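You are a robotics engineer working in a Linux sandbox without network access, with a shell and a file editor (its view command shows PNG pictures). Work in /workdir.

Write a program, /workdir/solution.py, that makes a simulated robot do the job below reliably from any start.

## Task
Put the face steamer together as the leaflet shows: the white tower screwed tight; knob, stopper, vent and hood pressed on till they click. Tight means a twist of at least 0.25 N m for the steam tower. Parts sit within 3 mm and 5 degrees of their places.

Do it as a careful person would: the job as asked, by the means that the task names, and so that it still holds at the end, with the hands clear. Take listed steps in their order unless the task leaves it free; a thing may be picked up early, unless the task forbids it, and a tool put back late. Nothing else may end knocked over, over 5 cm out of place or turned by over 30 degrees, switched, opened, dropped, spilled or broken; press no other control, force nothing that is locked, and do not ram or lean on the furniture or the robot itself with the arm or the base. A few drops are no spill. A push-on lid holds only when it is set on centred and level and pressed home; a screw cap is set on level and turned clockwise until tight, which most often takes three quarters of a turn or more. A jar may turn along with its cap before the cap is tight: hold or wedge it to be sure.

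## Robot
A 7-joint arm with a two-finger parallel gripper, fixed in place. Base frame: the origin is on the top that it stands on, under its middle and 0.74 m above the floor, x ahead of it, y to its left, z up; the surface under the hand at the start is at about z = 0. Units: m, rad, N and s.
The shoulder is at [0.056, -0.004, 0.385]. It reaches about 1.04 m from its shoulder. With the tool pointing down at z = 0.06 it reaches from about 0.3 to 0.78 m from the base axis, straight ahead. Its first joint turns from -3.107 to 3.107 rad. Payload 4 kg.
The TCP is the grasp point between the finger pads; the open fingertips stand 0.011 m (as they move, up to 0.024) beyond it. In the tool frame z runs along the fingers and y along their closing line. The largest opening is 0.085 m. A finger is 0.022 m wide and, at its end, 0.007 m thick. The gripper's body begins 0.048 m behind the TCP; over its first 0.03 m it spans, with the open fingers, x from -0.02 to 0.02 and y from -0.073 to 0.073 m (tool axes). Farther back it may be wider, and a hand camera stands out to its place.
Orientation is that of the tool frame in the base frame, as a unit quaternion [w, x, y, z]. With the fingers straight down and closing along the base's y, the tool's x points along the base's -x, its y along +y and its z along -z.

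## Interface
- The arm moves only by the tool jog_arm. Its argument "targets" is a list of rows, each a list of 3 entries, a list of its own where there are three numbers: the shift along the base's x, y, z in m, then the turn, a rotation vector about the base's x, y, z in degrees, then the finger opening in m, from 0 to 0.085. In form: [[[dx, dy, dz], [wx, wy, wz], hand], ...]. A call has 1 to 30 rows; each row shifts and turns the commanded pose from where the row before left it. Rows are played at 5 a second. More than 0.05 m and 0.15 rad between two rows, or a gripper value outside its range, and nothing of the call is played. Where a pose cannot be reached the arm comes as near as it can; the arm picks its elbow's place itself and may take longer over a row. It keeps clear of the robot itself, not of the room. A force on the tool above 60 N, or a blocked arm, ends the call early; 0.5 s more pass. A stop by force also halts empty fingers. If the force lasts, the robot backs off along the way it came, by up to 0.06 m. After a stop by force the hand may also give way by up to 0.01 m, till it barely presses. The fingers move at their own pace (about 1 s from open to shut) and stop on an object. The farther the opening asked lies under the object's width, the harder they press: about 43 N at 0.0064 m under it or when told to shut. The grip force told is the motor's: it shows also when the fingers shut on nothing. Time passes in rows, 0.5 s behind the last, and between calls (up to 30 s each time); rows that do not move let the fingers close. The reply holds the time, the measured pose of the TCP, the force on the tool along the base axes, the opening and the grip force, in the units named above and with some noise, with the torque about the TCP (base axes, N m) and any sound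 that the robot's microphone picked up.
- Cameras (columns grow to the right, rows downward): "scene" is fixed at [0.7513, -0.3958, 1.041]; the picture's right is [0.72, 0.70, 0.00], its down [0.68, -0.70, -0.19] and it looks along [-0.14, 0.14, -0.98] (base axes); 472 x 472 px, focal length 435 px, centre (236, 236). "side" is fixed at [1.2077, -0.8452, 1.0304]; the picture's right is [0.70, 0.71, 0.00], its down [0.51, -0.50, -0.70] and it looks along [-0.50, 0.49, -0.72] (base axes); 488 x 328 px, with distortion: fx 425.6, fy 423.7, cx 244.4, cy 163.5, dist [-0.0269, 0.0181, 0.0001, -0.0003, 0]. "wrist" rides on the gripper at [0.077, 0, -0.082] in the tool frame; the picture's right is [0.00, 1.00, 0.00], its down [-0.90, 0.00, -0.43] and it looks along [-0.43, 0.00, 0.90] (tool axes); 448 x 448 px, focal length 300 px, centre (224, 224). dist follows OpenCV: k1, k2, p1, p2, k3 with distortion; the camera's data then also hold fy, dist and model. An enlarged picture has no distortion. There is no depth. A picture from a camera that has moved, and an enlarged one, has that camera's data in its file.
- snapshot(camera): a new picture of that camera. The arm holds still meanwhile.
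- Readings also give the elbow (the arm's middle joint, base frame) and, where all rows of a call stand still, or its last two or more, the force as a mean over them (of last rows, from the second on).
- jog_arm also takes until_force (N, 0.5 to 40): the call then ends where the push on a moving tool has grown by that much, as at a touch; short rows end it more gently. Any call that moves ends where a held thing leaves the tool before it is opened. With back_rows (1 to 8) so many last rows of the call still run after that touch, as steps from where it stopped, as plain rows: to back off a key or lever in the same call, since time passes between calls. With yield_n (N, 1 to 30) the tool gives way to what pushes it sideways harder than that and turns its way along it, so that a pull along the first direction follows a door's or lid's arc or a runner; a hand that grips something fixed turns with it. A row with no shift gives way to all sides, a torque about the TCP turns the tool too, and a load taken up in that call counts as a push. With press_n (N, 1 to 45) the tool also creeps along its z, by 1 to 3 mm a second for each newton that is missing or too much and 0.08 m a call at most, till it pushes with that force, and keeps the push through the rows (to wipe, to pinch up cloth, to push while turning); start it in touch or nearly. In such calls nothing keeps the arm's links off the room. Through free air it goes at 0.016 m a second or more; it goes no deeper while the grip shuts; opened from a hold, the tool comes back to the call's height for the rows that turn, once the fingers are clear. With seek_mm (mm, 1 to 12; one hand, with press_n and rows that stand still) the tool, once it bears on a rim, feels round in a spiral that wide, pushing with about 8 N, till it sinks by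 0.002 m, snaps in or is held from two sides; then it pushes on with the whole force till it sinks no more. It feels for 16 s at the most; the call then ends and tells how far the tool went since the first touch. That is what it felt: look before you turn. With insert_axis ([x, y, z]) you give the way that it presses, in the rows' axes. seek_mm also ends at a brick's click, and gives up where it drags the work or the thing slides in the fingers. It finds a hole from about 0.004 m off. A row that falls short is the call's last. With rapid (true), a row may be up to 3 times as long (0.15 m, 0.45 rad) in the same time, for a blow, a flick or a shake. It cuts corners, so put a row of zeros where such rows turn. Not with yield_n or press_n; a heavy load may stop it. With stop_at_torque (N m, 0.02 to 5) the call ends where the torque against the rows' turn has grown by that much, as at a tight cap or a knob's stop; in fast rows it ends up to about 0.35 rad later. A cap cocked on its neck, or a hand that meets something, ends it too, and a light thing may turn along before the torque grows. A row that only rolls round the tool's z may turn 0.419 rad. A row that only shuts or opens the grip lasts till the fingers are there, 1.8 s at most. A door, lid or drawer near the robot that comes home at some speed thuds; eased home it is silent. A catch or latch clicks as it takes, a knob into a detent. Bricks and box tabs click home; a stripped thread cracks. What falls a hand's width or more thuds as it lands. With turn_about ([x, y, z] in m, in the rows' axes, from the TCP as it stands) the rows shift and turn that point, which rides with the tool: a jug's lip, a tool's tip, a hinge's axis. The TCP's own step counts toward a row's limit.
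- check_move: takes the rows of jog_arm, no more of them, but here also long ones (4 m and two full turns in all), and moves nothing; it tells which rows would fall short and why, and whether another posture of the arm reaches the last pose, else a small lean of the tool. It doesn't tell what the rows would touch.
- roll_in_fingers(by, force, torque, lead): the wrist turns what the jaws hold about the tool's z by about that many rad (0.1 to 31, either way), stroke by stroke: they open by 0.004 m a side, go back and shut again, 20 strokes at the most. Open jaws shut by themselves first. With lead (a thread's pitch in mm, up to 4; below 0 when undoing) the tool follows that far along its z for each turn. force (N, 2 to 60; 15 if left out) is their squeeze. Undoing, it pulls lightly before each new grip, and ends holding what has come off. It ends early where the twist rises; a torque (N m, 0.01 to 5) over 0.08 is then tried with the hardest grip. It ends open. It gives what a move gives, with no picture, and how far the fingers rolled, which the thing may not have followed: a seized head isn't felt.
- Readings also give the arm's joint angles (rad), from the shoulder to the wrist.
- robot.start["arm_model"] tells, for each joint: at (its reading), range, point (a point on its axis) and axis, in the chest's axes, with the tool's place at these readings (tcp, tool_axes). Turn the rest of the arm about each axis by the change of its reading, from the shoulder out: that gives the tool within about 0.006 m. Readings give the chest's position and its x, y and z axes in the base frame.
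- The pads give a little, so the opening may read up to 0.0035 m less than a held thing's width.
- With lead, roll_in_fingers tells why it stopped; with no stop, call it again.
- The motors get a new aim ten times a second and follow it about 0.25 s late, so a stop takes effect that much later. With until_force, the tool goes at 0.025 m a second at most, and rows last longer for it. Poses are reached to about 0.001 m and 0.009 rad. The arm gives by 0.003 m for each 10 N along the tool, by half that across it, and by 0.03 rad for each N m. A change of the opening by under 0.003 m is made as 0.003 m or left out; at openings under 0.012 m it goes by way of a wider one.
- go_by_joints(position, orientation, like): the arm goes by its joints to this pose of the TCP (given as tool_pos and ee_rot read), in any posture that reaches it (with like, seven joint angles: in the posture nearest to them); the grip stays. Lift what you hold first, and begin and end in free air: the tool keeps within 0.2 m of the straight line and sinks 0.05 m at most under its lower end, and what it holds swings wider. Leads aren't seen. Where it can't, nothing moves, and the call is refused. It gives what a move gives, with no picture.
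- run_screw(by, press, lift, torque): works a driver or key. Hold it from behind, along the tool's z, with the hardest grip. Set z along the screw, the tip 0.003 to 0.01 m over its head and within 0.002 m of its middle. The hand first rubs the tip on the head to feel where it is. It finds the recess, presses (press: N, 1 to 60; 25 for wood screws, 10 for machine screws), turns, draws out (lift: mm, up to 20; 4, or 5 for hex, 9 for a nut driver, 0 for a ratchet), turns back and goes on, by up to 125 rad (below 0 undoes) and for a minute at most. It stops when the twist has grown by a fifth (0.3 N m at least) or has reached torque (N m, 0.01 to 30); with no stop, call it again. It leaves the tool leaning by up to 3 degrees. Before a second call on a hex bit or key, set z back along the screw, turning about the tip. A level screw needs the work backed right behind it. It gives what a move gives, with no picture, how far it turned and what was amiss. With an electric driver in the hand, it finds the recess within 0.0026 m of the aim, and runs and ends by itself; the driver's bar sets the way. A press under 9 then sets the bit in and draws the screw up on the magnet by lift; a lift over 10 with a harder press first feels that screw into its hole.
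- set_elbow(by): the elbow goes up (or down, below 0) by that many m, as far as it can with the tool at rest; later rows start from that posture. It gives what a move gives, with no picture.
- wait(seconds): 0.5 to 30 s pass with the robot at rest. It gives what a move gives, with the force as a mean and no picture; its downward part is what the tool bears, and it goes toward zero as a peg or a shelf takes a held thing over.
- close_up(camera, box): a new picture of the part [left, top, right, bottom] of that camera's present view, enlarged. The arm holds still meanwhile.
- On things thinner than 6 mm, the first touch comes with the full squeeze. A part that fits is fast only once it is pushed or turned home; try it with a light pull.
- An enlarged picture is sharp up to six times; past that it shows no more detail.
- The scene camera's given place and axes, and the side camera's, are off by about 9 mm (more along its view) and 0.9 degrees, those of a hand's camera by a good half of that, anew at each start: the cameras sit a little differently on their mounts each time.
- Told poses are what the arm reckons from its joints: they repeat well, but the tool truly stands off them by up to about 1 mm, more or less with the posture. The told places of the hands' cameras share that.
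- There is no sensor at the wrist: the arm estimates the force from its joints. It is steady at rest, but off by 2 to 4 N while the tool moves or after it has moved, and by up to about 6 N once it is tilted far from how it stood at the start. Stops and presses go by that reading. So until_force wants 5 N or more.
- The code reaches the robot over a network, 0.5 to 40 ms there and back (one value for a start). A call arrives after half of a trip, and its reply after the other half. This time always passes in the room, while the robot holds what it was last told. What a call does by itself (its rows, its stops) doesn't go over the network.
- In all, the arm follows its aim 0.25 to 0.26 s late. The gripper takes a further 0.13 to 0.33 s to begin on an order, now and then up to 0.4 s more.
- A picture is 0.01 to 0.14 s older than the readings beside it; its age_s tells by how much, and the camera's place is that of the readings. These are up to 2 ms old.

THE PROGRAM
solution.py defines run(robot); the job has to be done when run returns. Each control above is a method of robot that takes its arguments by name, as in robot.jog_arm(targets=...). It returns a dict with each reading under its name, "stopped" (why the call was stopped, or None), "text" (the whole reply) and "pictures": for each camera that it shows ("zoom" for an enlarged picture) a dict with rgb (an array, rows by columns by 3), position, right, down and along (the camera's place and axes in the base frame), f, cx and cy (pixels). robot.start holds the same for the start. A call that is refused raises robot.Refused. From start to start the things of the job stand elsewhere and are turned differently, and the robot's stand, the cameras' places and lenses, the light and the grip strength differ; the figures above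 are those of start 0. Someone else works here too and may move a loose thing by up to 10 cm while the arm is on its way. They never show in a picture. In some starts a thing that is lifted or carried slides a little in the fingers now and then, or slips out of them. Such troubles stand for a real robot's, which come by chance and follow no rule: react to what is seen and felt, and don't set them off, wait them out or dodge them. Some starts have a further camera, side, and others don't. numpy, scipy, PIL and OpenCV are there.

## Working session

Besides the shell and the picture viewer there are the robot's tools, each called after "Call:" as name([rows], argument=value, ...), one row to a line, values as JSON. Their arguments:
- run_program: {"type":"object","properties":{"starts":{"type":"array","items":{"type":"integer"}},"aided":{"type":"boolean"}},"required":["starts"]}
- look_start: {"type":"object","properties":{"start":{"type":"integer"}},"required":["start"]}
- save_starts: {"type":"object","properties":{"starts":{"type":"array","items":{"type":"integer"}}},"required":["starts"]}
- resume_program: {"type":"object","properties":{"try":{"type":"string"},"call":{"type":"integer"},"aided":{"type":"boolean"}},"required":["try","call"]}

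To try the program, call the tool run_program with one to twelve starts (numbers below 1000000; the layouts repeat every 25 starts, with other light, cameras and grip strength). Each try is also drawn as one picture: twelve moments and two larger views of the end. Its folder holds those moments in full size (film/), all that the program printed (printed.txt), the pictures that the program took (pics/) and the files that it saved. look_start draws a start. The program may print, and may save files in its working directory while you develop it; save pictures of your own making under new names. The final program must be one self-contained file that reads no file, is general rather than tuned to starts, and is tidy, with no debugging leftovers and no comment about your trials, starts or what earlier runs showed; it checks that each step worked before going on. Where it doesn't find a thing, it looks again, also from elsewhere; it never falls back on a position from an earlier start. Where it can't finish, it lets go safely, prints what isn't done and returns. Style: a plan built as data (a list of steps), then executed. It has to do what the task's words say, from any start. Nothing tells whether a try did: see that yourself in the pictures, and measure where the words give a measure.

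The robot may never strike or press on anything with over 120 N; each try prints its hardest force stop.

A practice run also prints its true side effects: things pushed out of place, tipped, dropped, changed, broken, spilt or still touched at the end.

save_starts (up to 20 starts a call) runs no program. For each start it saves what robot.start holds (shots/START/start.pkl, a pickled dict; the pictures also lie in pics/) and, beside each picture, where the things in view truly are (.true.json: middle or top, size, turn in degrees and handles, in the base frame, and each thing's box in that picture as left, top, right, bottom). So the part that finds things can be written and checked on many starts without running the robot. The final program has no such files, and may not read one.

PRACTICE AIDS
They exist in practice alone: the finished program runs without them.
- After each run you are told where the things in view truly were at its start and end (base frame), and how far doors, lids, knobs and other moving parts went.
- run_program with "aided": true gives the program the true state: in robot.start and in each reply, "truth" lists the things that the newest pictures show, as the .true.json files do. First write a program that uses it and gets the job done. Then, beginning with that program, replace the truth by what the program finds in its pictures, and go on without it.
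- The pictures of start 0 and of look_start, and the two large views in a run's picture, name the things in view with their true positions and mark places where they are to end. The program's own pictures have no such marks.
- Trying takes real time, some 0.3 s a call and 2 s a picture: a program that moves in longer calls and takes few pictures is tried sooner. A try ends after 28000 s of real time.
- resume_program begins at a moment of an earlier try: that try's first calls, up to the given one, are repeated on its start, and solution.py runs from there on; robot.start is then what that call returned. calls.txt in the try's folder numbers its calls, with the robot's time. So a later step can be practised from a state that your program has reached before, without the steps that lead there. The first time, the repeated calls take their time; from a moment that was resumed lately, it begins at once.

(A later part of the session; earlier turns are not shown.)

```bash
cd /workdir; cat w/src/3_vision.py
```

```text
# ------------------------------------------------------------------------------------- vision

class View:
    """A picture and its camera. `mount` holds the camera's offset from its told pose."""

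    def __init__(self, picture, mount, gap=None):
        self.rgb, self.f, self.mount, self.gap = picture["rgb"], picture["f"], mount, gap
        self.middle = np.array([picture["cx"], picture["cy"]]) - 0.5
        axes = np.column_stack([picture[key] for key in ("right", "down", "along")])
        self.told = Pose(np.array(picture["position"]), Rotation.from_matrix(axes).as_matrix())
        self.tool = None if gap is None else self.told.times(CAMERA.inverse())
        self.gradients = {}

    @property
    def eye(self):
        return self.told.times(Pose(self.mount[:3], turn(self.mount[3:])))

    def project(self, points):
        local = self.eye.into(points)
        return self.middle + self.f * local[..., :2] / np.maximum(local[..., 2:], 1e-3)

    def at_height(self, pixels, height):
        """Where the rays through these pixels come down to this height."""
        eye = self.eye
        flat = (pixels - self.middle) / self.f
        rays = np.concatenate([flat, np.ones_like(flat[..., :1])], -1) @ eye.R.T
        return eye.p + rays * (height - eye.p[2]) / np.minimum(rays[..., 2:], -1e-3)

    def shows(self, pixels, border=3):
        return ((pixels > border) & (pixels < np.array(self.rgb.shape[1::-1]) - 1 - border)).all(-1)

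    def pixel_size(self, point):
        return max(self.eye.into(point)[2], 0.02) / self.f

    def blur_for(self, length, point):
        """The blur, in pixels, for matching edges to about this length at this point."""
        return 2 ** (round(2 * np.log2(max(1.0, length / self.pixel_size(point)))) / 2)

    def normals(self, points, directions):
        along = unit(self.project(points + directions * 1e-4) - self.project(points))
        return along[..., ::-1] * [-1, 1]

    def edge_strength(self, pixels, normals, blur):
        """How surely (0 to 1) and how strongly an edge with this normal passes each pixel."""
        if blur not in self.gradients:
            light = np.log(self.rgb.astype(np.float32) + 20)
            band = cv2.GaussianBlur(light, (0, 0), blur) - cv2.GaussianBlur(light, (0, 0), 3 * blur)
            slopes = [cv2.Sobel(band, cv2.CV_32F, *order, scale=blur / 2) for order in ((1, 0), (0, 1))]
            self.gradients[blur] = slopes, max(0.025, 3 * np.median(np.abs(slopes[0][::3, ::3])))
        slopes, noise = self.gradients[blur]
        dx, dy = (sample(slope, pixels[..., 0], pixels[..., 1]) for slope in slopes)
        nx, ny = normals[..., :1].astype(np.float32), normals[..., 1:].astype(np.float32)
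        strength = np.maximum(norm(dx * nx + dy * ny) - norm(dy * nx - dx * ny), 0) / 3 ** 0.5
        return strength ** 2 / (strength ** 2 + noise ** 2), strength

    def nearest_edges(self, pixels, normals, blur):
        """The offset along each normal to the most likely edge nearby, and a weight for it."""
        steps = np.linspace(-3, 3, 13)
        probes = pixels[:, None] + normals[:, None] * steps[:, None] * blur
        sure, strength = self.edge_strength(probes, normals[:, None], blur)
        before, here, after = strength[:, :-2], strength[:, 1:-1], strength[:, 2:]
        peak = (here >= before) & (here > after)
        best = np.arange(len(pixels)), np.argmax(peak * here * np.exp(-steps[1:-1] ** 2 / 6), 1)
        between = (before - after)[best] / np.minimum((before - 2 * here + after)[best], -1e-9) / 4
        return (steps[1:-1][best[1]] + between * peak[best]) * blur, (peak * sure[:, 1:-1])[best]

    def unhidden(self, points, thing, others):
        """Which of a thing's points the camera sees past the thing itself, others and the hand."""
        eye = self.eye.p
        rays = unit(eye - points)[:, None]
        depths = np.r_[np.arange(0.0006, 0.004, 0.0008), np.arange(0.004, 2 * thing.shape.size, 0.003)]
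        seen = thing.distance(points[:, None] + rays * depths[:, None]).min(1) > -0.00015
        for other in others:
            if other.name not in (thing.name, "leaflet"):
                nearest = (rays[:, 0] * (other.centre - points)).sum(1)
                passing = points + rays[:, 0] * np.maximum(nearest, 0)[:, None]
                close = seen & (norm(passing - other.centre) < other.shape.size)
                depths = np.arange(-other.shape.size, other.shape.size, 0.003)
                depths = np.maximum(nearest[close, None] + depths, 0.002)
                probes = points[close, None] + rays[close] * depths[..., None]
                seen[close] = other.distance(probes).min(1) > 0.0004
        if self.tool is not None:
            seen &= ~self.behind_hand(points)
        return seen

    def behind_hand(self, points):
        start = self.tool.into(self.eye.p)
        ray = self.tool.into(points) - start + 1e-9
        hidden = np.zeros(len(points), bool)
        for centre, half in hand_boxes(round(self.gap / MM))[:9]:
            ends = [(centre + sign * (half + 0.001) - start) / ray for sign in (-1, 1)]
            enter, leave = np.minimum(*ends).max(1), np.maximum(*ends).min(1)
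            hidden |= (enter < leave) & (enter < 1) & (leave > 0)
        return hidden

    def edges(self, thing, others, count):
        """Points on a thing's visible edges, their directions, and the share not hidden or cut off."""
        step = 20 * thing.shape.size / count
        points, directions = thing.shape.outline(thing.pose.into(self.eye.p), step)
        points, directions = thing.pose.out(points), directions @ thing.pose.R.T
        seen = self.unhidden(points, thing, others) & self.shows(self.project(points))
        return points[seen], directions[seen], seen.sum() / count


def freedom(shift, spin=(0, 0, 0), axes=np.eye(3)):
    """How far a fit may be expected to shift (mm) and turn (degrees) a thing along these axes."""
    return np.kron(np.eye(2), axes) * np.r_[np.multiply(shift, MM), np.multiply(spin, DEG)]


ON_TABLE = freedom((10, 10, 0), (0, 0, 10))
COARSE, FINE = (0.002, 0.002, 0.001, 0.0005, 0.0005), (0.0005, 0.00025, 0.00025, 0.00025)


def refine(thing, views, others, free, lengths, mount_free=None):
    """Move a thing, and with mount_free the views' camera too, till its edges lie on the pictures'."""
    spread = np.zeros(6) if mount_free is None else mount_free
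    total = np.zeros(12)
    for length in lengths:
        slopes, offsets, weights, blurs = [], [], [], []
        for view in views:
            points, directions, _ = view.edges(thing, others, 400)
            if len(points) < 10:
                continue
            eye, blur = view.eye, view.blur_for(length, thing.centre)
            normals = view.normals(points, directions)
            offset, weight = view.nearest_edges(view.project(points), normals, blur)
            local = eye.into(points)
            pull = np.c_[normals, -(normals * local[:, :2]).sum(1) / local[:, 2]] * view.f / local[:, 2:]
            world = pull @ eye.R.T
            slopes.append(np.c_[np.c_[world, np.cross(points - thing.centre, world)] @ free,
                                -np.c_[pull, np.cross(local, pull)] * spread])
            offsets.append(offset)
            weights.append(weight)
            blurs.append(np.full(len(points), blur))
        if not slopes:
            return
        blur = np.concatenate(blurs)
        slope, offset = np.vstack(slopes) / blur[:, None], np.concatenate(offsets) / blur
        step = np.zeros(12)
        for _ in range(6):
            weight = 0.5 * np.concatenate(weights) / (1 + ((offset - slope @ step) / 0.7) ** 2)
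            step = np.linalg.solve(slope.T @ (slope * weight[:, None]) + np.eye(12),
                                   slope.T @ (weight * offset) - total)
        total += step
        move = free @ step[:6]
        thing.pose = thing.pose.turned(move[3:], thing.centre).shifted(move[:3])
        views[0].mount += spread * step[6:]


def edge_match(thing, view, others, length=0.0005):
    """The share of a thing's visible edges that the picture shows, and how much of it is in view."""
    points, directions, share = view.edges(thing, others, 300)
    if len(points) < 10:
        return 0.0, 0.0
    blur = view.blur_for(length, thing.centre)
    offset, weight = view.nearest_edges(view.project(points), view.normals(points, directions), blur)
    return (weight * np.exp(-(offset / blur) ** 2 / 2)).mean(), share


def best_shifts(thing, view, others, reach, step, axes=np.eye(3)[:2], count=3):
    """The shifts along two axes, within reach, at which a thing's edges match best, with scores."""
    points, directions, _ = view.edges(thing, others, 110)
    if len(points) < 10:
        return []
    line = np.arange(-int(reach / step), int(reach / step) + 1) * step
    shifts = np.stack(np.meshgrid(line, line), -1) @ axes
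    pixels = view.project(points + shifts[:, :, None])
    blur = view.blur_for(0.6 * step, thing.centre)
    sure, strength = view.edge_strength(pixels, view.normals(points, directions), blur)
    scores = ((sure + strength / (strength + 0.2)) * view.shows(pixels)).mean(-1).astype(np.float32)
    peaks = np.argwhere(scores >= cv2.dilate(scores, np.ones((5, 5))))
    peaks = sorted(map(tuple, peaks), key=lambda peak: -scores[peak])[:count]
    return [(scores[peak], shifts[peak]) for peak in peaks]
```

```bash
cd /workdir; cat w/src/4_arm.py w/src/5_cell.py
```

```text
# ------------------------------------------------------------------------------------- the arm

def blend(start, end, step=0.04, angle=0.13):
    """Poses along the straight line from one pose to another, without the first."""
    shift, spin = end.p - start.p, turn_between(start.R, end.R)
    count = int(max(norm(shift) / step, norm(spin) / angle)) + 1
    return [Pose(start.p + shift * t, turn(spin * t) @ start.R) for t in np.arange(1, count + 1) / count]


def sweep(start, end):
    """Poses from one set of polar numbers to another, each a row's length at most from the last."""
    shares = np.linspace(0, 1, 13)
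    poses = [from_polar(start + (end - start) * t) for t in shares]
    rows = np.cumsum([0] + [1e-6 + max(norm(b.p - a.p) / 0.036, norm(turn_between(a.R, b.R)) / 0.12)
                            for a, b in zip(poses, poses[1:])])
    marks = np.linspace(0, rows[-1], int(rows[-1]) + 2)[1:]
    return [from_polar(start + (end - start) * t) for t in np.interp(marks, rows, shares)]


class Arm:
    """The robot's controls. `aim` is the commanded pose, `tool` the measured one."""

    def __init__(self, robot):
        self.robot, self.reading = robot, robot.start
        self.aim, self.grip = self.tool, min(OPEN, self.gap)
        self.mounts = {"wrist": np.zeros(6), "scene": np.zeros(6)}
        self.lenses = {name: robot.start["pictures"][name] for name in self.mounts}
        self.clicked = False

    @property
    def tool(self):
        w, x, y, z = self.reading["ee_rot"]
        return Pose(np.array(self.reading["tool_pos"]), Rotation.from_quat([x, y, z, w]).as_matrix())

    @property
    def gap(self):
        return self.reading["finger_gap"]

    @property
    def force(self):
        return np.array(self.reading["contact_force"])

    def call(self, control, **arguments):
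        self.reading = getattr(self.robot, control)(**arguments)
        self.clicked |= bool(re.search(r"heard:.*(click|snap)", self.reading["text"]))

    def follow(self, poses, **options):
        """Go through these poses; returns why the arm stopped early, or None."""
        poses = [pose for a, b in zip([self.aim] + poses, poses) for pose in blend(a, b, 0.049, 0.145)]
        for first in range(0, len(poses), 30):
            rows = []
            for pose in poses[first:first + 30]:
                rows.append([(pose.p - self.aim.p).tolist(),
                             (turn_between(self.aim.R, pose.R) / DEG).tolist(), float(self.grip)])
                self.aim = pose
            self.call("jog_arm", targets=rows, **options)
            if self.reading["stopped"] or "press_n" in options:
                self.aim = self.tool
                return self.reading["stopped"]
        return None

    def move(self, poses):
        """Go through these poses in free air."""
        goal, stopped = poses[-1], self.follow(poses)
        for _ in range(3):
            miss = norm(self.tool.p - goal.p) + 0.1 * norm(turn_between(self.tool.R, goal.R))
            if miss < 0.005 and not stopped:
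                return
            if stopped or miss > 0.03 or norm(self.force) > 10 or "out of reach" in self.reading["text"]:
                break
            self.aim = self.tool
            stopped = self.follow([goal])
        self.aim = self.tool
        raise Setback(f"the arm did not get where it should ({stopped or 'it fell short'})")

    def shift(self, shift, step=0.03):
        self.move(blend(self.aim, self.aim.shifted(shift), step))

    def trim(self, goal, within=0.0007):
        """Correct the aim till the measured pose is the goal."""
        for _ in range(5):
            shift, spin = goal.p - self.tool.p, turn_between(self.tool.R, goal.R)
            if norm(shift * [1, 1, 0.7]) < within and norm(spin) < 0.015 or norm(self.force) > 10:
                break
            spin *= norm(spin) > 0.012
            self.follow([Pose(self.aim.p + 0.7 * shift, turn(spin) @ self.aim.R)])

    def feel(self, shift, force=8.0, step=0.002):
        """Move slowly till the tool meets something; returns whether it did."""
        return bool(self.follow(blend(self.aim, self.aim.shifted(shift), step), until_force=force))

    def press(self, force, rows=6, **options):
        """Push straight down with this force."""
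        return self.follow([self.aim] * rows, press_n=force, insert_axis=[0, 0, -1], **options)

    def set_grip(self, gap):
        self.grip = float(np.clip(gap, 0, OPEN))
        self.follow([self.aim])

    def raise_elbow(self):
        """Bring the elbow back up if it has drifted to one side, where a wall may be."""
        wrist = self.tool.p - WRIST_TO_TCP * self.tool.R[:, 2]
        if abs((self.reading["elbow"] - SHOULDER) @ about_z(bearing(wrist))[:, 1]) > 0.1:
            self.call("set_elbow", by=0.1)

    def jump(self, goal):
        """Go to a pose by the joints, in the posture with the elbow up."""
        x, y, z, w = Rotation.from_matrix(goal.R).as_quat().tolist()
        self.call("go_by_joints", position=goal.p.tolist(), orientation=[w, x, y, z],
                  like=posture(goal).tolist())
        self.aim = self.tool

    def look(self, camera="wrist", at=None, size=None):
        """A new picture, if asked enlarged to show a ball of this size round that point."""
        mount, gap = self.mounts[camera], self.gap if camera == "wrist" else None
        if at is None:
            return View(self.robot.snapshot(camera=camera)["pictures"][camera], mount, gap)
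        whole = View(self.lenses[camera], mount)
        if camera == "wrist":
            whole.told = self.tool.times(CAMERA)
        extent = np.array(whole.rgb.shape[1::-1])
        half = np.clip(size / whole.pixel_size(at), extent.min() / 12, extent.min() / 2)
        middle = np.clip(whole.project(at), half, extent - half)
        reply = self.robot.close_up(camera=camera, box=np.r_[middle - half, middle + half].tolist())
        return View(reply["pictures"]["zoom"], mount, gap)



# ------------------------------------------------------------------------------------- planning

Grasp = namedtuple("Grasp", "tool cost")
Reach = namedtuple("Reach", "tool grasp gap rise")
FITTING_LEANS = (0, -5, 5, -10, 10, -18, 18)
ANY_LEANS = FITTING_LEANS + tuple(s * a for a in (30, 45, 60, 72, 90, 110, 135, 160) for s in (1, -1))


def grasps(name, leans, fitting=False):
    """Ways to hold a part, as tool poses in its frame. Each may be turned round its axis."""
    hold = HOLDS[name]
    low = hold.fitting if fitting else hold.low
    for lean, depth, side in itertools.product(np.multiply(leans, DEG), (0.01, 0.004),
                                               (1, -1) if hold.offset else (1,)):
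        inset = 0.011 * abs(np.sin(lean)) + depth * abs(np.cos(lean))
        height = low + inset if np.cos(lean) > -0.01 else hold.high - inset
        if hold.low - 0.003 <= height <= hold.high + 0.003:
            R = tool_axes(0, lean)
            pad = np.array([0, side * hold.offset, height])
            yield Grasp(Pose(pad - R[:, 2] * (fingertip(hold.width) - depth), R), 0.3 * (depth < 0.01))


def spun(pose, angle):
    """A round part's pose, turned about its own axis."""
    return Pose(pose.p, pose.R @ about_z(angle))


def spins(pose):
    """The turns about a part's axis at which the jaws close level."""
    if abs(pose.R[2, 2]) > 0.95:
        return np.arange(0, 360, 15) * DEG
    return np.arctan2(pose.R[2, 1], pose.R[2, 0]) + np.array([0, np.pi])


def strain(tool):
    """How awkward a pose is for the arm; infinite where it is out of reach."""
    joints = posture(tool)
    if joints is None:
        return np.inf
    lean = np.arccos(-tool.R[2, 2].clip(-1, 1))
    sideways = abs(tool.R[:, 2] @ about_z(bearing(tool.p))[:, 1])
    return lean + 2 * sideways + 0.12 * joints[6] ** 2 + max(0, 0.55 - joints[3]) + max(0, joints[3] - 2.35)


def viewpoint(target, heading, lean, distance):
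    """The tool pose whose camera looks at a point from this far."""
    R = tool_axes(heading, lean)
    return Pose(target - R @ (CAMERA.R[:, 2] * distance + CAMERA.p), R)


class Cell:
    """What is known to stand where, and moves that keep clear of it."""

    def __init__(self, arm):
        self.arm, self.things = arm, {}
        self.held = self.in_hand = None

    def others(self, *names):
        return [thing for name, thing in self.things.items() if name not in names]

    def distance(self, points, ignore=(), table=True):
        """How far each point is from the table, the robot's foot and the things, up to 4 cm."""
        column = np.maximum(norm((points - SHOULDER)[:, :2]) - 0.06, points[:, 2] - 0.46)
        distance = np.minimum(np.minimum(column, box_distance(points, *STAND)), 0.04)
        for thing in self.others(*ignore):
            near = (norm(points - thing.centre) < thing.shape.size + 0.04) | (thing.name == "leaflet")
            if near.any():
                distance[near] = np.minimum(distance[near], thing.distance(points[near]))
        return np.minimum(distance, points[:, 2]) if table else distance

    def room(self, tool, gap, ignore=()):
        """The room to spare round the hand and the forearm at a pose; below 0 it won't do."""
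        joints = posture(tool)
        if joints is None:
            return -1.0
        points, on_finger = hand_skin(round(gap / MM))
        hand = self.distance(tool.out(points), ignore) - np.where(on_finger, 0.001, 0.006)
        elbow = SHOULDER + about_z(joints[0]) @ about_y(joints[1]) @ UP * UPPER_ARM
        forearm = np.linspace(tool.p - WRIST_TO_TCP * tool.R[:, 2], elbow, 8)
        shell = (forearm[:, None] + 0.05 * np.vstack([np.eye(3), -np.eye(3)])).reshape(-1, 3)
        return min(hand.min(), self.distance(shell).min() - 0.01)

    def reaches(self, name, pose, holds, ignore=()):
        """Ways to bring the open hand down on a part at this pose, with their costs, best first."""
        shape, width = SHAPES[name], HOLDS[name].width
        top = pose.out(shape.skin)[:, 2].max()
        poses = [(spun(pose, angle).times(grasp.tool), grasp) for grasp in holds for angle in spins(pose)]
        waiting = [(strain(tool) + grasp.cost, index) for index, (tool, grasp) in enumerate(poses)]
        waiting, ready = sorted(entry for entry in waiting if np.isfinite(entry[0])), []
        for cost, index in waiting + [(np.inf, None)]:
            while ready and ready[0][0] <= cost:
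                yield heapq.heappop(ready)[::2]
            if index is None:
                return
            tool, grasp = poses[index]
            rise = max(0.035, top + 0.015 - tool.out(hand_skin(round(width / MM))[0])[:, 2].min())
            for extra, penalty in ((0.018, 0), (0.01, 0.4)):
                gap = min(OPEN, width + extra)
                room = self.room(tool, width, ignore + (name,))
                for lift in np.linspace(0, rise, 4):
                    if room >= 0:
                        room = min(room, self.room(tool.shifted(UP * lift), gap, ignore))
                if room >= 0:
                    total = cost + penalty + 200 * max(0, 0.005 - room)
                    heapq.heappush(ready, (total, 2 * index + (penalty > 0), Reach(tool, grasp, gap, rise)))

    def best_reach(self, name, pose, holds, ignore=()):
        return next(self.reaches(name, pose, holds, ignore), (np.inf, None))

    def room_in_transit(self, tool):
        ignore = [self.held.name] if self.held else []
        room = self.room(tool, max(self.arm.gap, self.arm.grip), ignore)
        if self.held:
            skin = tool.times(self.in_hand).out(self.held.shape.skin[::3])
            room = min(room, self.distance(skin, ignore).min())
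        return room

    def route(self, goal):
        """Poses that lead up, round and down to the goal, clear of everything; or None."""
        start, end = to_polar(self.arm.aim), to_polar(goal)
        ends = min(self.room_in_transit(self.arm.aim), self.room_in_transit(goal))
        heights = np.arange(max(start[2], end[2]), 0.42, 0.025)
        routes = [([start, end], np.clip(ends - 0.002, 0.012, 0.025))]
        for wanted, radius, height in itertools.product((0.025, 0.01), (None, 0.4, 0.3, 0.55), heights):
            first, last = (np.r_[polar[:2], height, polar[3:]] for polar in (start, end))
            detour = [np.r_[polar[0], radius, polar[2:]] for polar in (first, last) if radius]
            routes.append(([start, first] + detour + [last, end], wanted))
        for corners, wanted in routes:
            legs = [sweep(a, b) for a, b in zip(corners, corners[1:])]
            across, upright = (legs, []) if len(legs) == 1 else (legs[1:-1], [legs[0], legs[-1]])
            if all(self.room_in_transit(pose) >= need for group, need in ((across, wanted), (upright, min(0, ends)))
                   for leg in group for pose in leg):
                return [pose for leg in legs for pose in leg]
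        return None

    def travel(self, goal):
        poses = self.route(goal)
        if poses is None:
            raise Setback("there is no clear way for the arm")
        for first in range(0, len(poses), 12):
            self.arm.move(poses[first:first + 12])
            self.arm.raise_elbow()
        self.note_held()

    def note_held(self):
        if self.held:
            self.held.pose = self.arm.tool.times(self.in_hand)
```

```bash
cd /workdir; cat w/dev/common.py w/dev/exp6.py w/dev/col1.py w/data.py w/build.py
```

```text
import pickle, time
TRUTH = {}
LOG = []
def note_truth(r):
    for t in r.get("truth", []) or []:
        TRUTH[t["name"].split()[-1]] = t
def true_thing(name):
    t = TRUTH[name]
    R = about_z(t["yaw"] * DEG)
    if name == "tower" and t["tilt"] > 45:
        R = R @ about_y(90.0 * DEG)
    return Thing(name, Pose(np.array(t["centre"]) - R @ UP * SHAPES[name].height / 2, R))
_call = Arm.call
STD = ('time_s','tool_pos','ee_rot','contact_force','wrist_torque','finger_gap','grip_force','joint','elbow','chest','stops so far')
def show(arm, tag=''):
    l = arm.reading
    print(f"{tag} t{l['time_s']} p{np.round(np.array(l['tool_pos'])*1000,1)} F{l['contact_force']} M{l['wrist_torque']} gap{l['finger_gap']} {l['grip_force']} {(l['stopped'] or '')[:50]}", [x[:60] for x in l['text'].split('\n') if not x.startswith(STD + ('stopped', 'hardest', 'mean'))] or '')
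_look = Arm.look
class Spy:
    def __init__(s, robot):
        s.r = robot; s.n = 0; note_truth(robot.start)
        pics = robot.start.setdefault('pictures', {})
        for c in ('scene', 'wrist'):
            if c not in pics:
                r = robot.snapshot(camera=c); pics[c] = r['pictures'][c]; note_truth(r)
    def __getattr__(s, k):
        v = getattr(s.r, k)
        if k in ("start", "Refused"): return v
        def f(**a):
            r = v(**a); s.n += 1; note_truth(r)
            rows = a.get('targets'); d = np.round(np.sum([x[0] for x in rows], 0) * 1000, 1) if rows else ''
            o = {x: y for x, y in a.items() if x not in ('targets', 'like', 'box')}
            extra = [x[:110] for x in r['text'].split('\n') if not x.startswith(STD)] if k not in ('snapshot', 'close_up') else ''
            with open('trace.txt', 'a') as fh:
                fh.write(f"{s.n} {k} {len(rows) if rows else ''} {d} {round(rows[-1][2],4) if rows else ''} {o or ''} | t{r.get('time_s')} p{np.round(np.array(r.get('tool_pos',0))*1000,1)} F{r.get('contact_force')} M{r.get('wrist_torque')} g{r.get('finger_gap')} {r.get('grip_force')} q{np.round(r.get('joint angles',0),2)} {extra}\n")
            return r
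        return f
def look(self, *a, **k):
    v = _look(self, *a, **k)
    LOG.append(dict(n=self.robot.n, rgb=v.rgb, f=v.f, cx=v.middle[0] + .5, cy=v.middle[1] + .5, position=v.told.p, right=v.told.R[:, 0], down=v.told.R[:, 1], along=v.told.R[:, 2], gap=v.gap, mount=v.mount.copy(), truth=dict(TRUTH)))
    return v
Arm.look = look
def overlay(view, things, others=()):
    S = 2
    im = cv2.resize(view.rgb, None, fx=S, fy=S, interpolation=cv2.INTER_CUBIC)
    for t in things:
        pts, _, _ = view.edges(t, list(others), 300)
        for u, v in view.project(pts):
            cv2.circle(im, (int((u + .5) * S * 16 - 8), int((v + .5) * S * 16 - 8)), 14, (255, 0, 0), -1, cv2.LINE_AA, 4)
    return im
def save_overlay(name, view, things, others=()):
    cv2.imwrite(name + ".jpg", overlay(view, things, others)[..., ::-1], [1, 88])

def begin(robot):
    robot = Spy(robot); arm = Arm(robot); cell = Cell(arm)
    for n in SHAPES:
        if n in TRUTH: cell.things[n] = true_thing(n)
    return arm, cell

def home(cell):
    arm = cell.arm; base = cell.things['base']
    arm.shift(UP * (0.26 - arm.tool.p[2]))
    arm.move(blend(arm.aim, Pose(np.r_[base.pose.p[:2], 0.24], arm.aim.R)))
    a = to_polar(arm.aim); q7 = arm.reading['joint angles'][6]; a[5] = q7 + wrap(a[5] - q7)
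    arm.move(sweep(a, np.r_[a[:5], np.clip(a[5], -2.2, 2.2)]))

def moved(cell):
    out = []
    for n, t in list(cell.things.items()):
        if t is not cell.held and n in TRUTH and norm((t.centre - TRUTH[n]['centre'])[:2]) > 0.012:
            print('MOVED', n); t.pose = true_thing(n).pose; out.append(n)
    return out

def pick(cell, name, holds, squeeze=0.008):
    arm = cell.arm; part = cell.things[name]; hold = HOLDS[name]
    while True:
        cost, reach = cell.best_reach(name, part.pose, holds)
        arm.grip = reach.gap; tool = reach.tool
        cell.travel(tool.shifted(UP * reach.rise))
        v = arm.look(at=part.centre, size=part.shape.size * 1.5); p0 = part.pose
        if name in moved(cell): continue
        refine(part, [v], cell.others(), ON_TABLE if part.tilt > 1 else freedom((10, 10, 0)), COARSE + FINE)
        print(name, 'seen', np.round((part.pose.p - p0.p) * 1000, 1), np.round(edge_match(part, v, cell.others()), 2))
        save_overlay(name + '_a', v, [part], cell.others())
        tool = part.pose.times(p0.inverse()).times(tool)
        arm.move(blend(arm.aim, tool, 0.02)); arm.trim(tool, 0.001)
        arm.look(at=part.centre, size=part.shape.size * 1.5)
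        if name in moved(cell): arm.shift(UP * reach.rise); continue
        break
    arm.set_grip(hold.width - squeeze); arm.follow([arm.aim] * 2); show(arm, name + ' closed')
    v = arm.look(at=part.centre, size=part.shape.size * 1.5); p0 = part.pose.p
    refine(part, [v], cell.others(), freedom((10, 10, 0)), COARSE[1:] + FINE)
    print(name, 'gripped', np.round((part.pose.p - p0) * 1000, 1), np.round(edge_match(part, v, cell.others()), 2), 'in hand', np.round(arm.tool.into(part.pose.p) * 1000, 1))
    save_overlay(name + '_b', v, [part], cell.others())
    cell.held, cell.in_hand = part, arm.tool.inverse().times(part.pose)
    arm.shift(UP * 0.04, 0.02); cell.note_held()

def over(cell, host, where, meet):
    arm = cell.arm; part = cell.held; host = cell.things[host]
    g = Grasp(cell.in_hand.inverse(), 0)
    while True:
        seat = host.pose.out(where)
        _, reach = cell.best_reach(part.name, Pose(np.r_[seat[:2], meet + 0.012], np.eye(3)), [g], (part.name,))
        cell.travel(reach.tool.shifted(UP * 0.01))
        v = arm.look(at=seat, size=0.09); p0 = host.pose.out(where)
        if host.name in moved(cell): continue
        refine(host, [v], cell.others(), ON_TABLE if host.name == 'base' else freedom((5, 5, 0)), COARSE[1:] + FINE)
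        save_overlay(part.name + '_c', v, [part, host], cell.others())
        print('host', np.round((host.pose.out(where) - p0) * 1000, 1), np.round(edge_match(host, v, cell.others()), 2), 'part', np.round(edge_match(part, arm.look(at=part.centre, size=part.shape.size * 1.5), cell.others()), 2), TRUTH[part.name]['centre'], TRUTH[part.name]['tilt'], np.round(part.centre, 4))
        break
    tool = reach.tool.shifted(host.pose.out(where) - p0 - UP * 0.008)
    arm.move(blend(arm.aim, tool, 0.02)); arm.trim(tool); bottom(cell, 'over')

def bottom(cell, tag):
    cell.note_held()
    show(cell.arm, f'{tag} part={np.round(cell.held.pose.p*1000,1)}')

def release(cell, extra=0.012, rise=0.06):
    arm = cell.arm; part = cell.held
    if arm.force[2] > 4: arm.press(2, 4); bottom(cell, 'relaxed')
    cell.note_held(); cell.held = None
    arm.set_grip(HOLDS[part.name].width + extra); show(arm, 'opened')
    arm.shift(UP * min(rise, 0.26 - arm.aim.p[2]), 0.02)
    report(cell, part)

def report(cell, part):
    v = cell.arm.look(at=part.centre, size=part.shape.size * 1.8)
    T = TRUTH[part.name]
    if T['tilt'] < 20: part.pose = Pose(np.r_[part.pose.p[:2], T['foot_top_z'][0]], np.eye(3))
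    save_overlay(part.name + '_d', v, [part], cell.others())
    print('TRUE', part.name, T['centre'], T['foot_top_z'], T['tilt'], T['yaw'], 'base', TRUTH['base']['centre'], TRUTH['base']['yaw'])

def push_top(cell, part, forces=(15, 25, 35, 44), gap=0.0, height=None):
    arm = cell.arm; arm.clicked = False
    top = part.pose.out(UP * (height or part.shape.height))
    arm.shift(UP * max(0, top[2] + 0.032 - arm.aim.p[2]))
    arm.set_grip(gap)
    goal = Pose(top + UP * (fingertip(gap) + 0.005), tool_axes(np.arctan2(arm.aim.R[1, 0], arm.aim.R[0, 0])))
    arm.move(blend(arm.aim, Pose(np.r_[goal.p[:2], arm.aim.p[2]], goal.R), 0.02))
    arm.move(blend(arm.aim, goal, 0.02)); arm.feel(-UP * 0.025, 6); show(arm, 'top')
    for f in forces:
        arm.press(f, 6, yield_n=3); show(arm, f'push{f}')
        if arm.clicked: break
    arm.press(2, 4); arm.shift(UP * 0.04)
    report(cell, part)

def fit(cell, name, host, where, meet, deep, squeeze=0.008):
    cell.arm.clicked = False
    pick(cell, name, list(grasps(name, FITTING_LEANS, True)), squeeze)
    over(cell, host, where, meet)
    cell.arm.feel(-UP * deep, 6); bottom(cell, 'felt')

def resumed(robot, start=8, held=None, grip=None):
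    import json, glob
    arm, cell = begin(robot)
    arm.mounts['wrist'][:] = np.array([3.3, -0.5, -9., 1.3, -7.3, -7.2]) * MM
    for t in FIRST:
        TRUTH.setdefault(t['name'].split()[-1], t)
    for n in SHAPES: cell.things[n] = true_thing(n)
    if held:
        arm.grip = grip; f = cell.things[held]; cell.held = f; cell.in_hand = arm.tool.inverse().times(f.pose)
    return arm, cell

def moved(cell):
    out = []
    for n, t in list(cell.things.items()):
        if t is not cell.held and n in TRUTH and t.pose.p[2] < 0.015 + (n == 'tower') * 0.02 and n != 'filter' and norm((t.centre - TRUTH[n]['centre'])[:2]) > 0.012:
            print('MOVED', n); t.pose = true_thing(n).pose; out.append(n)
    return out

def free_spots(cell, part):
    known = np.array([t.centre[:2] for t in cell.others('leaflet')], np.float32)
    hull = cv2.convexHull(known); spots = []
    for r, a in itertools.product(np.arange(0.38, 0.69, 0.03), np.arange(-90, 91, 4) * DEG):
        p = about_z(a) @ [r, 0, 0]
        if cv2.pointPolygonTest(hull, tuple(p[:2]), False) > 0:
            room = min(norm((p - t.centre)[:2]) - t.shape.radius for t in cell.others('leaflet', part.name)) - part.shape.radius
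            if room > 0.03: spots.append((-min(room, 0.1) + 0.1 * abs(r - 0.55) + 0.05 * norm(p - part.centre), p))
    return [p for _, p in sorted(spots, key=lambda s: s[0])]

def restage(cell, name):
    import time; t0 = time.time()
    arm = cell.arm; part = cell.things[name]; best = (np.inf,)
    spots = free_spots(cell, part)[:12:2]
    for g in grasps(name, ANY_LEANS):
        cost, reach = cell.best_reach(name, part.pose, [g])
        for rank, p in enumerate(spots):
            if cost + 0.05 * rank < best[0]:
                c2, drop = cell.best_reach(name, Pose(p, np.eye(3)), [g], (name,))
                if cost + c2 + 0.05 * rank < best[0]: best = (cost + c2 + 0.05 * rank, g, p)
    _, g, p = best
    print('restage', best[0], np.round(g.tool.p * 1000, 1), np.round(g.tool.R[:, 2], 2), p, time.time() - t0)
    pick(cell, name, [g])
    _, drop = cell.best_reach(name, Pose(p, np.eye(3)), [Grasp(cell.in_hand.inverse(), 0)], (name,))
    cell.travel(drop.tool.shifted(UP * 0.03)); bottom(cell, 'above')
    save_overlay(name + '_s', arm.look(at=part.centre, size=0.07), [part], cell.others()); print(TRUTH[name])
    arm.shift(-UP * 0.022); arm.feel(-UP * 0.02, 6); bottom(cell, 'down')
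    release(cell, 0.018, drop.rise)

def vantage(cell, target, distance=0.27):
    options = []
    for heading, lean in itertools.product(np.arange(0, 360, 30) * DEG, np.array([0, 15, -12, 30, 45]) * DEG):
        tool = viewpoint(target, bearing(target) + heading, lean, distance)
        options.append((strain(tool) + 0.5 * norm(tool.p - cell.arm.aim.p), len(options), tool))
    for cost, _, tool in sorted(options):
        if np.isfinite(cost) and cell.room(tool, OPEN) > 0.025 and cell.route(tool):
            return tool

def run(robot):
    robot = Spy(robot); arm = Arm(robot); cell = Cell(arm)
    def shot(tag, *a, **k):
        v = arm.look(*a, **k); LOG[-1].update(tag=tag, reading={k: x for k, x in arm.reading.items() if k not in ('pictures', 'truth')}); return v
    try:
        scene = shot('scene', 'scene'); centre = scene.at_height(scene.middle, 0)
        start = to_polar(arm.tool); q7 = arm.reading['joint angles'][6]; start[5] = q7 + wrap(start[5] - q7)
        end = to_polar(Pose(centre + UP * 0.24, FINGERS_DOWN)); end[1] = np.clip(end[1], 0.38, 0.6); end[5] = 2.3 * np.sign(start[5])
        low = start + 0.15 * (end - start); low[2] = min(start[2], 0.26)
        arm.move(sweep(start, low) + sweep(low, end)); arm.raise_elbow(); arm.raise_elbow()
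        for twist in np.linspace(end[5], -end[5], 4):
            goal = np.r_[end[:5], twist]; arm.move(sweep(to_polar(arm.aim), goal)); arm.raise_elbow()
            shot('round')
        shot('scene', 'scene')
        for n in SHAPES:
            if n in TRUTH: cell.things[n] = true_thing(n)
        if 'leaflet' not in cell.things:
            print('no leaflet truth'); return
    finally:
        pickle.dump(LOG, open('log.pkl', 'wb'))
import sys, glob, json, pickle
exec(''.join(open(p).read() for p in sorted(glob.glob('/workdir/w/src/*.py'))))
exec(open('/workdir/w/dev/common.py').read())
def load(s):
    st = pickle.load(open(f'/workdir/shots/{s}/start.pkl', 'rb')); TRUTH.clear()
    for f in glob.glob(f'/workdir/shots/{s}/pics/*.true.json'):
        note_truth({'truth': json.load(open(f))['things']})
    return st
def logged(run):
    out = []
    for e in pickle.load(open(f'/workdir/runs/{run}/log.pkl', 'rb')):
        v = View(e, np.array(e['mount']), e['gap']); v.entry = e; out.append(v); TRUTH.update(e['truth'])
    return out
class FakeArm(Arm):
    def __init__(s, reading): s.reading = reading
"""python3 w/build.py [extra dev files...] : concatenates src into solution.py"""
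import sys, glob
parts=sorted(glob.glob('/workdir/w/src/*.py'))
args=sys.argv[1:]
out='/workdir/solution.py'
if args and args[0].startswith('-o'): out=args.pop(0)[2:]
open(out,'w').write(''.join(open(p).read() for p in parts+args))
```

```bash
cd /workdir; cat w/t2.py w/t3.py; cat w/dev/exp1.py w/dev/exp12.py
```

```text
exec(open('/workdir/w/data.py').read())
import time
def cover(view, groups):
    mask = np.zeros(view.rgb.shape[:2], np.uint8)
    for points in groups:
        points = points[view.eye.into(points)[:, 2] > 0.02]
        if len(points) > 2:
            cv2.fillConvexPoly(mask, cv2.convexHull(view.project(points).clip(-9999, 9999).astype(np.int32)), 1)
    return mask
CUBE = np.array(list(itertools.product((-1, 1), repeat=3)))
BALL = unit(np.array([p for p in itertools.product((-1, 0, 1), repeat=3) if any(p)], float))
def robot_hulls(arm):
    tool = arm.tool
    chain = [SHOULDER * [1, 1, 0], SHOULDER, np.array(arm.reading['elbow']), tool.p - WRIST_TO_TCP * tool.R[:, 2], tool.p - 0.05 * tool.R[:, 2]]
    hulls = [np.vstack([a + BALL * 0.085, b + BALL * 0.085]) for a, b in zip(chain, chain[1:])]
    hulls += [tool.out(c + (h + 0.015) * CUBE) for c, h in hand_boxes(round(arm.gap / MM))]
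    return hulls + [STAND[0] + CUBE * (STAND[1] + 0.015)]
def detail(view):
    light = np.log(view.rgb.astype(np.float32) + 20)
    band = norm(cv2.GaussianBlur(light, (0, 0), 1) - cv2.GaussianBlur(light, (0, 0), 2.5))
    noise = max(0.03, 4 * np.median(band))
    return band ** 2 / (band ** 2 + noise ** 2)
def find_leaflet(view, covered):
    shape = SHAPES['leaflet']; centre = view.at_height(view.middle, 0)
    px = view.pixel_size(centre)
    k = int(0.035 / px) | 1
    printed = cv2.morphologyEx(cv2.GaussianBlur(detail(view), (0, 0), 1), cv2.MORPH_CLOSE, cv2.getStructuringElement(cv2.MORPH_ELLIPSE, (k, k)))
    printed = cv2.GaussianBlur((printed - 0.4) * (1 - covered), (0, 0), 0.008 / px)
    broad = cv2.GaussianBlur(printed, (0, 0), 0.07 / px, borderType=cv2.BORDER_CONSTANT)
    seed = view.at_height(np.array(np.unravel_index(broad.argmax(), broad.shape)[::-1]), 0.1) * [1, 1, 0]
    shares = np.array(list(itertools.product(np.linspace(-1.08, 1.08, 13), np.linspace(-0.07, 1.07, 9))))
    inside = (np.abs(shares - [0, 0.5]) < [1, 0.5]).all(1)
    line = np.arange(-0.24, 0.25, 0.02)
    places = seed + np.stack(np.meshgrid(line, line, 0), -1).reshape(-1, 3)
    res = []
    for yaw in np.arange(0, 360, 5) * DEG:
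        R = about_z(yaw)
        pixels = view.project(places[:, None] + shape.on_face(shares) @ R.T)
        sc = (sample(printed, pixels[..., 0], pixels[..., 1]) * view.shows(pixels) * np.where(inside, 1, -1)).mean(1)
        sc[((centre - places) @ R)[:, 1] > -0.1] = -1
        res.append((sc.max(), Pose(places[sc.argmax()], R)))
    res.sort(key=lambda r: -r[0])
    return res, printed
ims = []
for s in range(20):
    st = load(s); arm = Arm(type('R', (), dict(start=st)))
    v = View(st['pictures']['scene'], np.zeros(6)); t0 = time.time()
    cov = cover(v, robot_hulls(arm))
    res, pr = find_leaflet(v, cov)
    L = Thing('leaflet', res[0][1]); im = v.rgb.copy(); im[cov > 0] //= 2
    cv2.polylines(im, [v.project(L.pose.out(L.shape.corners)).astype(np.int32)], True, (255, 0, 0))
    refine(L, [v], [], freedom((20, 20, 0), (0, 0, 5)), (0.008, 0.008, 0.004, 0.004, 0.002, 0.002))
    cv2.polylines(im, [v.project(L.pose.out(L.shape.corners)).astype(np.int32)], True, (0, 255, 0))
    print(s, np.round([r[0] for r in res[:2]], 2), np.round(edge_match(L, v, [], 0.002), 2), round(time.time() - t0, 1), 'robot', L.pose.into(np.zeros(3)).round(2), 'tcp', L.pose.into(arm.tool.p).round(2), (true_thing('leaflet').pose.into(L.pose.p) * 1000).round() if 'leaflet' in TRUTH else '')
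    ims.append(cv2.resize(im, (380, 380), interpolation=cv2.INTER_AREA))
cv2.imwrite('w/a.png', np.vstack([np.hstack(ims[i:i+5]) for i in range(0, 20, 5)])[..., ::-1])
exec(open('/workdir/w/data.py').read())
import time
def cover(view, groups):
    mask = np.zeros(view.rgb.shape[:2], np.uint8)
    for points in groups:
        points = points[view.eye.into(points)[:, 2] > 0.02]
        if len(points) > 2:
            cv2.fillConvexPoly(mask, cv2.convexHull(view.project(points).clip(-9999, 9999).astype(np.int32)), 1)
    return mask
CUBE = np.array(list(itertools.product((-1, 1), repeat=3)))
BALL = unit(np.array([p for p in itertools.product((-1, 0, 1), repeat=3) if any(p)], float))
def robot_hulls(arm):
    tool = arm.tool
    chain = [SHOULDER * [1, 1, 0], SHOULDER, np.array(arm.reading['elbow']), tool.p - WRIST_TO_TCP * tool.R[:, 2], tool.p - 0.05 * tool.R[:, 2]]
    hulls = [np.vstack([a + BALL * 0.085, b + BALL * 0.085]) for a, b in zip(chain, chain[1:])]
    hulls += [tool.out(c + (h + 0.015) * CUBE) for c, h in hand_boxes(round(arm.gap / MM))]
    return hulls + [STAND[0] + CUBE * (STAND[1] + 0.015)]
def detail(view):
    light = np.log(view.rgb.astype(np.float32) + 20)
    band = norm(cv2.GaussianBlur(light, (0, 0), 1) - cv2.GaussianBlur(light, (0, 0), 2.5))
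    noise = max(0.03, 4 * np.median(band))
    return band ** 2 / (band ** 2 + noise ** 2)

def leaflet_maps(view, covered):
    px = view.pixel_size(view.at_height(view.middle, 0))
    disc = lambda length: cv2.getStructuringElement(cv2.MORPH_ELLIPSE, (int(length / px) | 1,) * 2)
    printed = cv2.morphologyEx(cv2.GaussianBlur(detail(view), (0, 0), 1), cv2.MORPH_CLOSE, disc(0.035))
    paper = cv2.morphologyEx(np.log(view.rgb.mean(2).astype(np.float32) + 20), cv2.MORPH_CLOSE, disc(0.012))
    return np.dstack([printed, paper, 1 - covered]).astype(np.float32)
def find_leaflet(views, maps, centre):
    shape = SHAPES['leaflet']
    inner = shape.on_face(np.array(list(itertools.product(np.linspace(-0.85, 0.85, 8), np.linspace(0.1, 0.9, 5)))))
    edge, along = shape.outline(None, 0.035)
    across = 0.01 * np.cross(along, unit(np.cross(*shape.FACE)))
    across *= np.sign(((inner.mean(0) - edge) * across).sum(1))[:, None]
    points = np.vstack([inner, edge + across, edge - across]); n = len(edge)
    offsets = np.stack(np.meshgrid(np.arange(-0.45, 0.45, 0.015), np.arange(0.2, 0.6, 0.015), 0), -1).reshape(-1, 3)
    res = []
    for yaw in np.arange(0, 360, 4) * DEG:
        R = about_z(yaw); places = centre + offsets @ R.T; sc = 0
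        world = (places[:, None] + points @ R.T).astype(np.float32)
        for view, m in zip(views, maps):
            pixels = view.project(world)
            val = sample(m, pixels[..., 0], pixels[..., 1])
            ok = val[..., 2] * view.shows(pixels)
            P, L = val[..., 0], val[..., 1]
            step = np.clip((L[:, 40:40 + n] - L[:, 40 + n:]) / 0.15, -1, 1) - WO * P[:, 40 + n:] - W0
            sc = sc + ((P[:, :40] - WI) * ok[:, :40]).sum(1) + (step * ok[:, 40:40 + n] * ok[:, 40 + n:]).sum(1)
        res.append((sc.max(), Pose(places[sc.argmax()], R)))
    res.sort(key=lambda r: -r[0])
    return res
WO, W0, WI = 0.5, 0.1, 0.25
ims = []
for s in (0, 2, 3, 5, 6, 8, 10, 12, 16, 17, 18, 19):
    TRUTH.clear(); vs = logged(f'028_start{s}'); t0 = time.time()
    centre = vs[0].at_height(vs[0].middle, 0)
    maps = [leaflet_maps(v, cover(v, robot_hulls(FakeArm(v.entry['reading'])) if v.gap is None else robot_hulls(FakeArm(v.entry['reading']))[4:13])) for v in vs]
    out = []
    for idx in ([0], [0, 5]):
        res = find_leaflet([vs[i] for i in idx], [maps[i] for i in idx], centre)
        L = Thing('leaflet', res[0][1])
        rival = next(r[0] for r in res if norm(turn_between(r[1].R, L.pose.R)) > 0.3)
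        refine(L, [vs[i] for i in idx], [], freedom((20, 20, 0), (0, 0, 5)), (0.008, 0.004, 0.004, 0.002, 0.002))
        T = true_thing('leaflet').pose if 'leaflet' in TRUTH else L.pose
        out += [round(res[0][0]), round(rival), (T.into(L.pose.p)[:2] * 1000).round(), round(turn_between(T.R, L.pose.R)[2] / DEG), '|']
    print(s, *out, round(time.time() - t0, 1))
    im = vs[5].rgb.copy(); cv2.polylines(im, [vs[5].project(L.pose.out(L.shape.corners)).astype(np.int32)], True, (0, 255, 0))
    ims.append(cv2.resize(im, (330, 330), interpolation=cv2.INTER_AREA))
cv2.imwrite('w/a.png', np.vstack([np.hstack(ims[i:i+4]) for i in range(0, 12, 4)])[..., ::-1])

def calibrate(cell):
    arm = cell.arm; base = cell.things["base"]; views = []
    target = base.pose.out(UP * 0.05)
    for heading, lean in ((-130, 0), (-65, 0), (0, 25), (0, -10), (65, 0), (130, 0)):
        pose = viewpoint(target, bearing(target) + heading * DEG, lean * DEG, 0.23)
        if cell.room(pose, OPEN) < 0.02: print('skip', heading); continue
        cell.travel(pose); views.append(arm.look(at=target, size=0.125))
    t = time.time()
    refine(base, views, cell.others(), ON_TABLE, COARSE + FINE, np.r_[[0.006] * 3, [0.012] * 3])
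    print('mount', np.round(arm.mounts['wrist'] * 1000, 1), 'base', np.round(base.pose.p * 1000, 1), np.arctan2(base.pose.R[1, 0], base.pose.R[0, 0]) / DEG, [np.round(edge_match(base, v, cell.others()), 2) for v in views], time.time() - t)
    save_overlay('cal', views[2], [base], cell.others())

def best(cell, part_pose, grasp, gap, ignore):
    c = []
    for a in np.arange(0, 360, 15) * DEG:
        tool = spun(part_pose, a).times(grasp.tool)
        r = min(cell.room(tool.shifted(UP * h), gap, ignore) for h in (0, 0.03, 0.08))
        if r >= 0: c.append((min(r, 0.008) - 0.002 * abs(posture(tool)[6]), a))
    a = max(c)[1]
    return spun(part_pose, a).times(grasp.tool)

def pick(cell, name, grasp, squeeze=0.008):
    arm = cell.arm; part = cell.things[name]; hold = HOLDS[name]; gap = min(OPEN, hold.width + 0.02)
    tool = best(cell, part.pose, grasp, gap, [])
    arm.grip = gap
    cell.travel(tool.shifted(UP * 0.07))
    v = arm.look(at=part.centre, size=part.shape.size * 1.5); p0 = part.pose.p
    refine(part, [v], cell.others(), ON_TABLE if part.tilt > 1 else freedom((10, 10, 0)), COARSE + FINE)
    print(name, 'seen', np.round((part.pose.p - p0) * 1000, 1), np.round(edge_match(part, v, cell.others()), 2))
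    save_overlay(name + '_a', v, [part], cell.others())
    tool = tool.shifted(part.pose.p - p0)
    arm.move(blend(arm.aim, tool, 0.02)); arm.trim(tool)
    arm.set_grip(hold.width - squeeze); arm.follow([arm.aim] * 2); show(arm, name + ' closed')
    v = arm.look(at=part.centre, size=part.shape.size * 1.5); p0 = part.pose.p
    refine(part, [v], cell.others(), freedom((10, 10, 0)), COARSE[2:] + FINE)
    print(name, 'gripped', np.round((part.pose.p - p0) * 1000, 1), np.round(edge_match(part, v, cell.others()), 2))
    save_overlay(name + '_b', v, [part], cell.others())
    cell.held, cell.in_hand = part, arm.tool.inverse().times(part.pose)
    arm.shift(UP * 0.06, 0.02); show(arm, name + ' lifted')

def over(cell, seat, meet):
    """carry the held part to 8 mm over where it meets"""
    arm = cell.arm; part = cell.held
    g = Grasp(cell.in_hand.inverse(), 0, 0)
    tool = best(cell, Pose(np.r_[seat[:2], meet], np.eye(3)), g, HOLDS[part.name].width + 0.012, [part.name])
    cell.travel(tool.shifted(UP * 0.03)); arm.move(blend(arm.aim, tool.shifted(UP * 0.004), 0.02)); arm.trim(tool.shifted(UP * 0.004))
    part.pose = arm.tool.times(cell.in_hand)
    v = arm.look(at=part.pose.p, size=part.shape.size * 1.8)
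    save_overlay(part.name + '_c', v, [part, cell.things['base']], cell.others())

def bottom(cell, tag):
    p = cell.arm.tool.times(cell.in_hand).p
    show(cell.arm, f'{tag} z={p[2]*1000:.1f}')

def release(cell, extra=0.012):
    arm = cell.arm; part = cell.held
    arm.press(2, 4); bottom(cell, 'relaxed')
    part.pose = arm.tool.times(cell.in_hand); cell.held = None
    arm.set_grip(HOLDS[part.name].width + extra); show(arm, 'opened')
    arm.shift(UP * 0.07, 0.02)
    v = arm.look(at=part.centre, size=part.shape.size * 1.8)
    save_overlay(part.name + '_d', v, [part], cell.others())
    print('TRUE', part.name, TRUTH[part.name]['centre'], TRUTH[part.name]['foot_top_z'], TRUTH[part.name]['tilt'], 'base', TRUTH['base']['centre'], TRUTH['base']['yaw'])


def begin(robot):
    robot = Spy(robot); arm = Arm(robot); cell = Cell(arm)
    for n in SHAPES:
        if n in TRUTH: cell.things[n] = true_thing(n)
    return arm, cell

def home(cell):
    arm = cell.arm; base = cell.things['base']
    arm.shift(UP * (0.26 - arm.tool.p[2]))
    arm.move(blend(arm.aim, Pose(np.r_[base.pose.p[:2], 0.24], arm.aim.R)))
    a = to_polar(arm.aim); q7 = arm.reading['joint angles'][6]; a[5] = q7 + wrap(a[5] - q7)
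    arm.move(sweep(a, np.r_[a[:5], np.clip(a[5], -2.2, 2.2)]))

def push_top(cell, part, forces=(15, 25, 35, 44)):
    arm = cell.arm
    top = part.pose.out(UP * part.shape.height)
    arm.set_grip(0)
    goal = Pose(top + UP * (fingertip(0) + 0.004), tool_axes(np.arctan2(arm.aim.R[1, 0], arm.aim.R[0, 0])))
    arm.move(blend(arm.aim, goal, 0.02)); arm.feel(-UP * 0.01, 6); show(arm, 'top')
    for f in forces:
        arm.press(f, 6, yield_n=3); show(arm, f'push{f}')
        if arm.clicked: break
    arm.press(2, 4); arm.shift(UP * 0.05)
    arm.look(at=top, size=0.04)
    print('TRUE', part.name, TRUTH[part.name]['centre'], TRUTH[part.name]['foot_top_z'], TRUTH[part.name]['tilt'])

def run(robot):
    arm, cell = resumed(robot, held='tower', grip=0.0); B = SteamerBase
    def twist(angle, step=0.2, still=0, **o):
        n = int(abs(angle) / step + 0.99); a = arm.aim
        rows = [[[0, 0, 0], [0, 0, angle / n / DEG], arm.grip]] * n + [[[0, 0, 0], [0, 0, 0], arm.grip]] * still
        arm.call('jog_arm', targets=rows, **o); arm.aim = arm.tool
        return arm.reading['stopped']
    try:
        neck = cell.things['base'].pose.out(B.NECK)
        arm.press(30, 5)
        twist(-0.4, 0.1, press_n=30)
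        for k in range(22):
            s = twist(-0.05, 0.025, 2, press_n=30); show(arm, f"h {np.arctan2(arm.tool.R[1,0], arm.tool.R[0,0]) / DEG:.1f}")
            if k % 3 == 2:
                arm.look(at=neck, size=0.08); print(TRUTH['tower']['foot_top_z'], TRUTH['tower']['yaw'], TRUTH['tower']['tilt'], TRUTH['base']['centre'], TRUTH['base']['yaw'])
            if s: break
    finally:
        pickle.dump(LOG, open('log.pkl', 'wb'))
```

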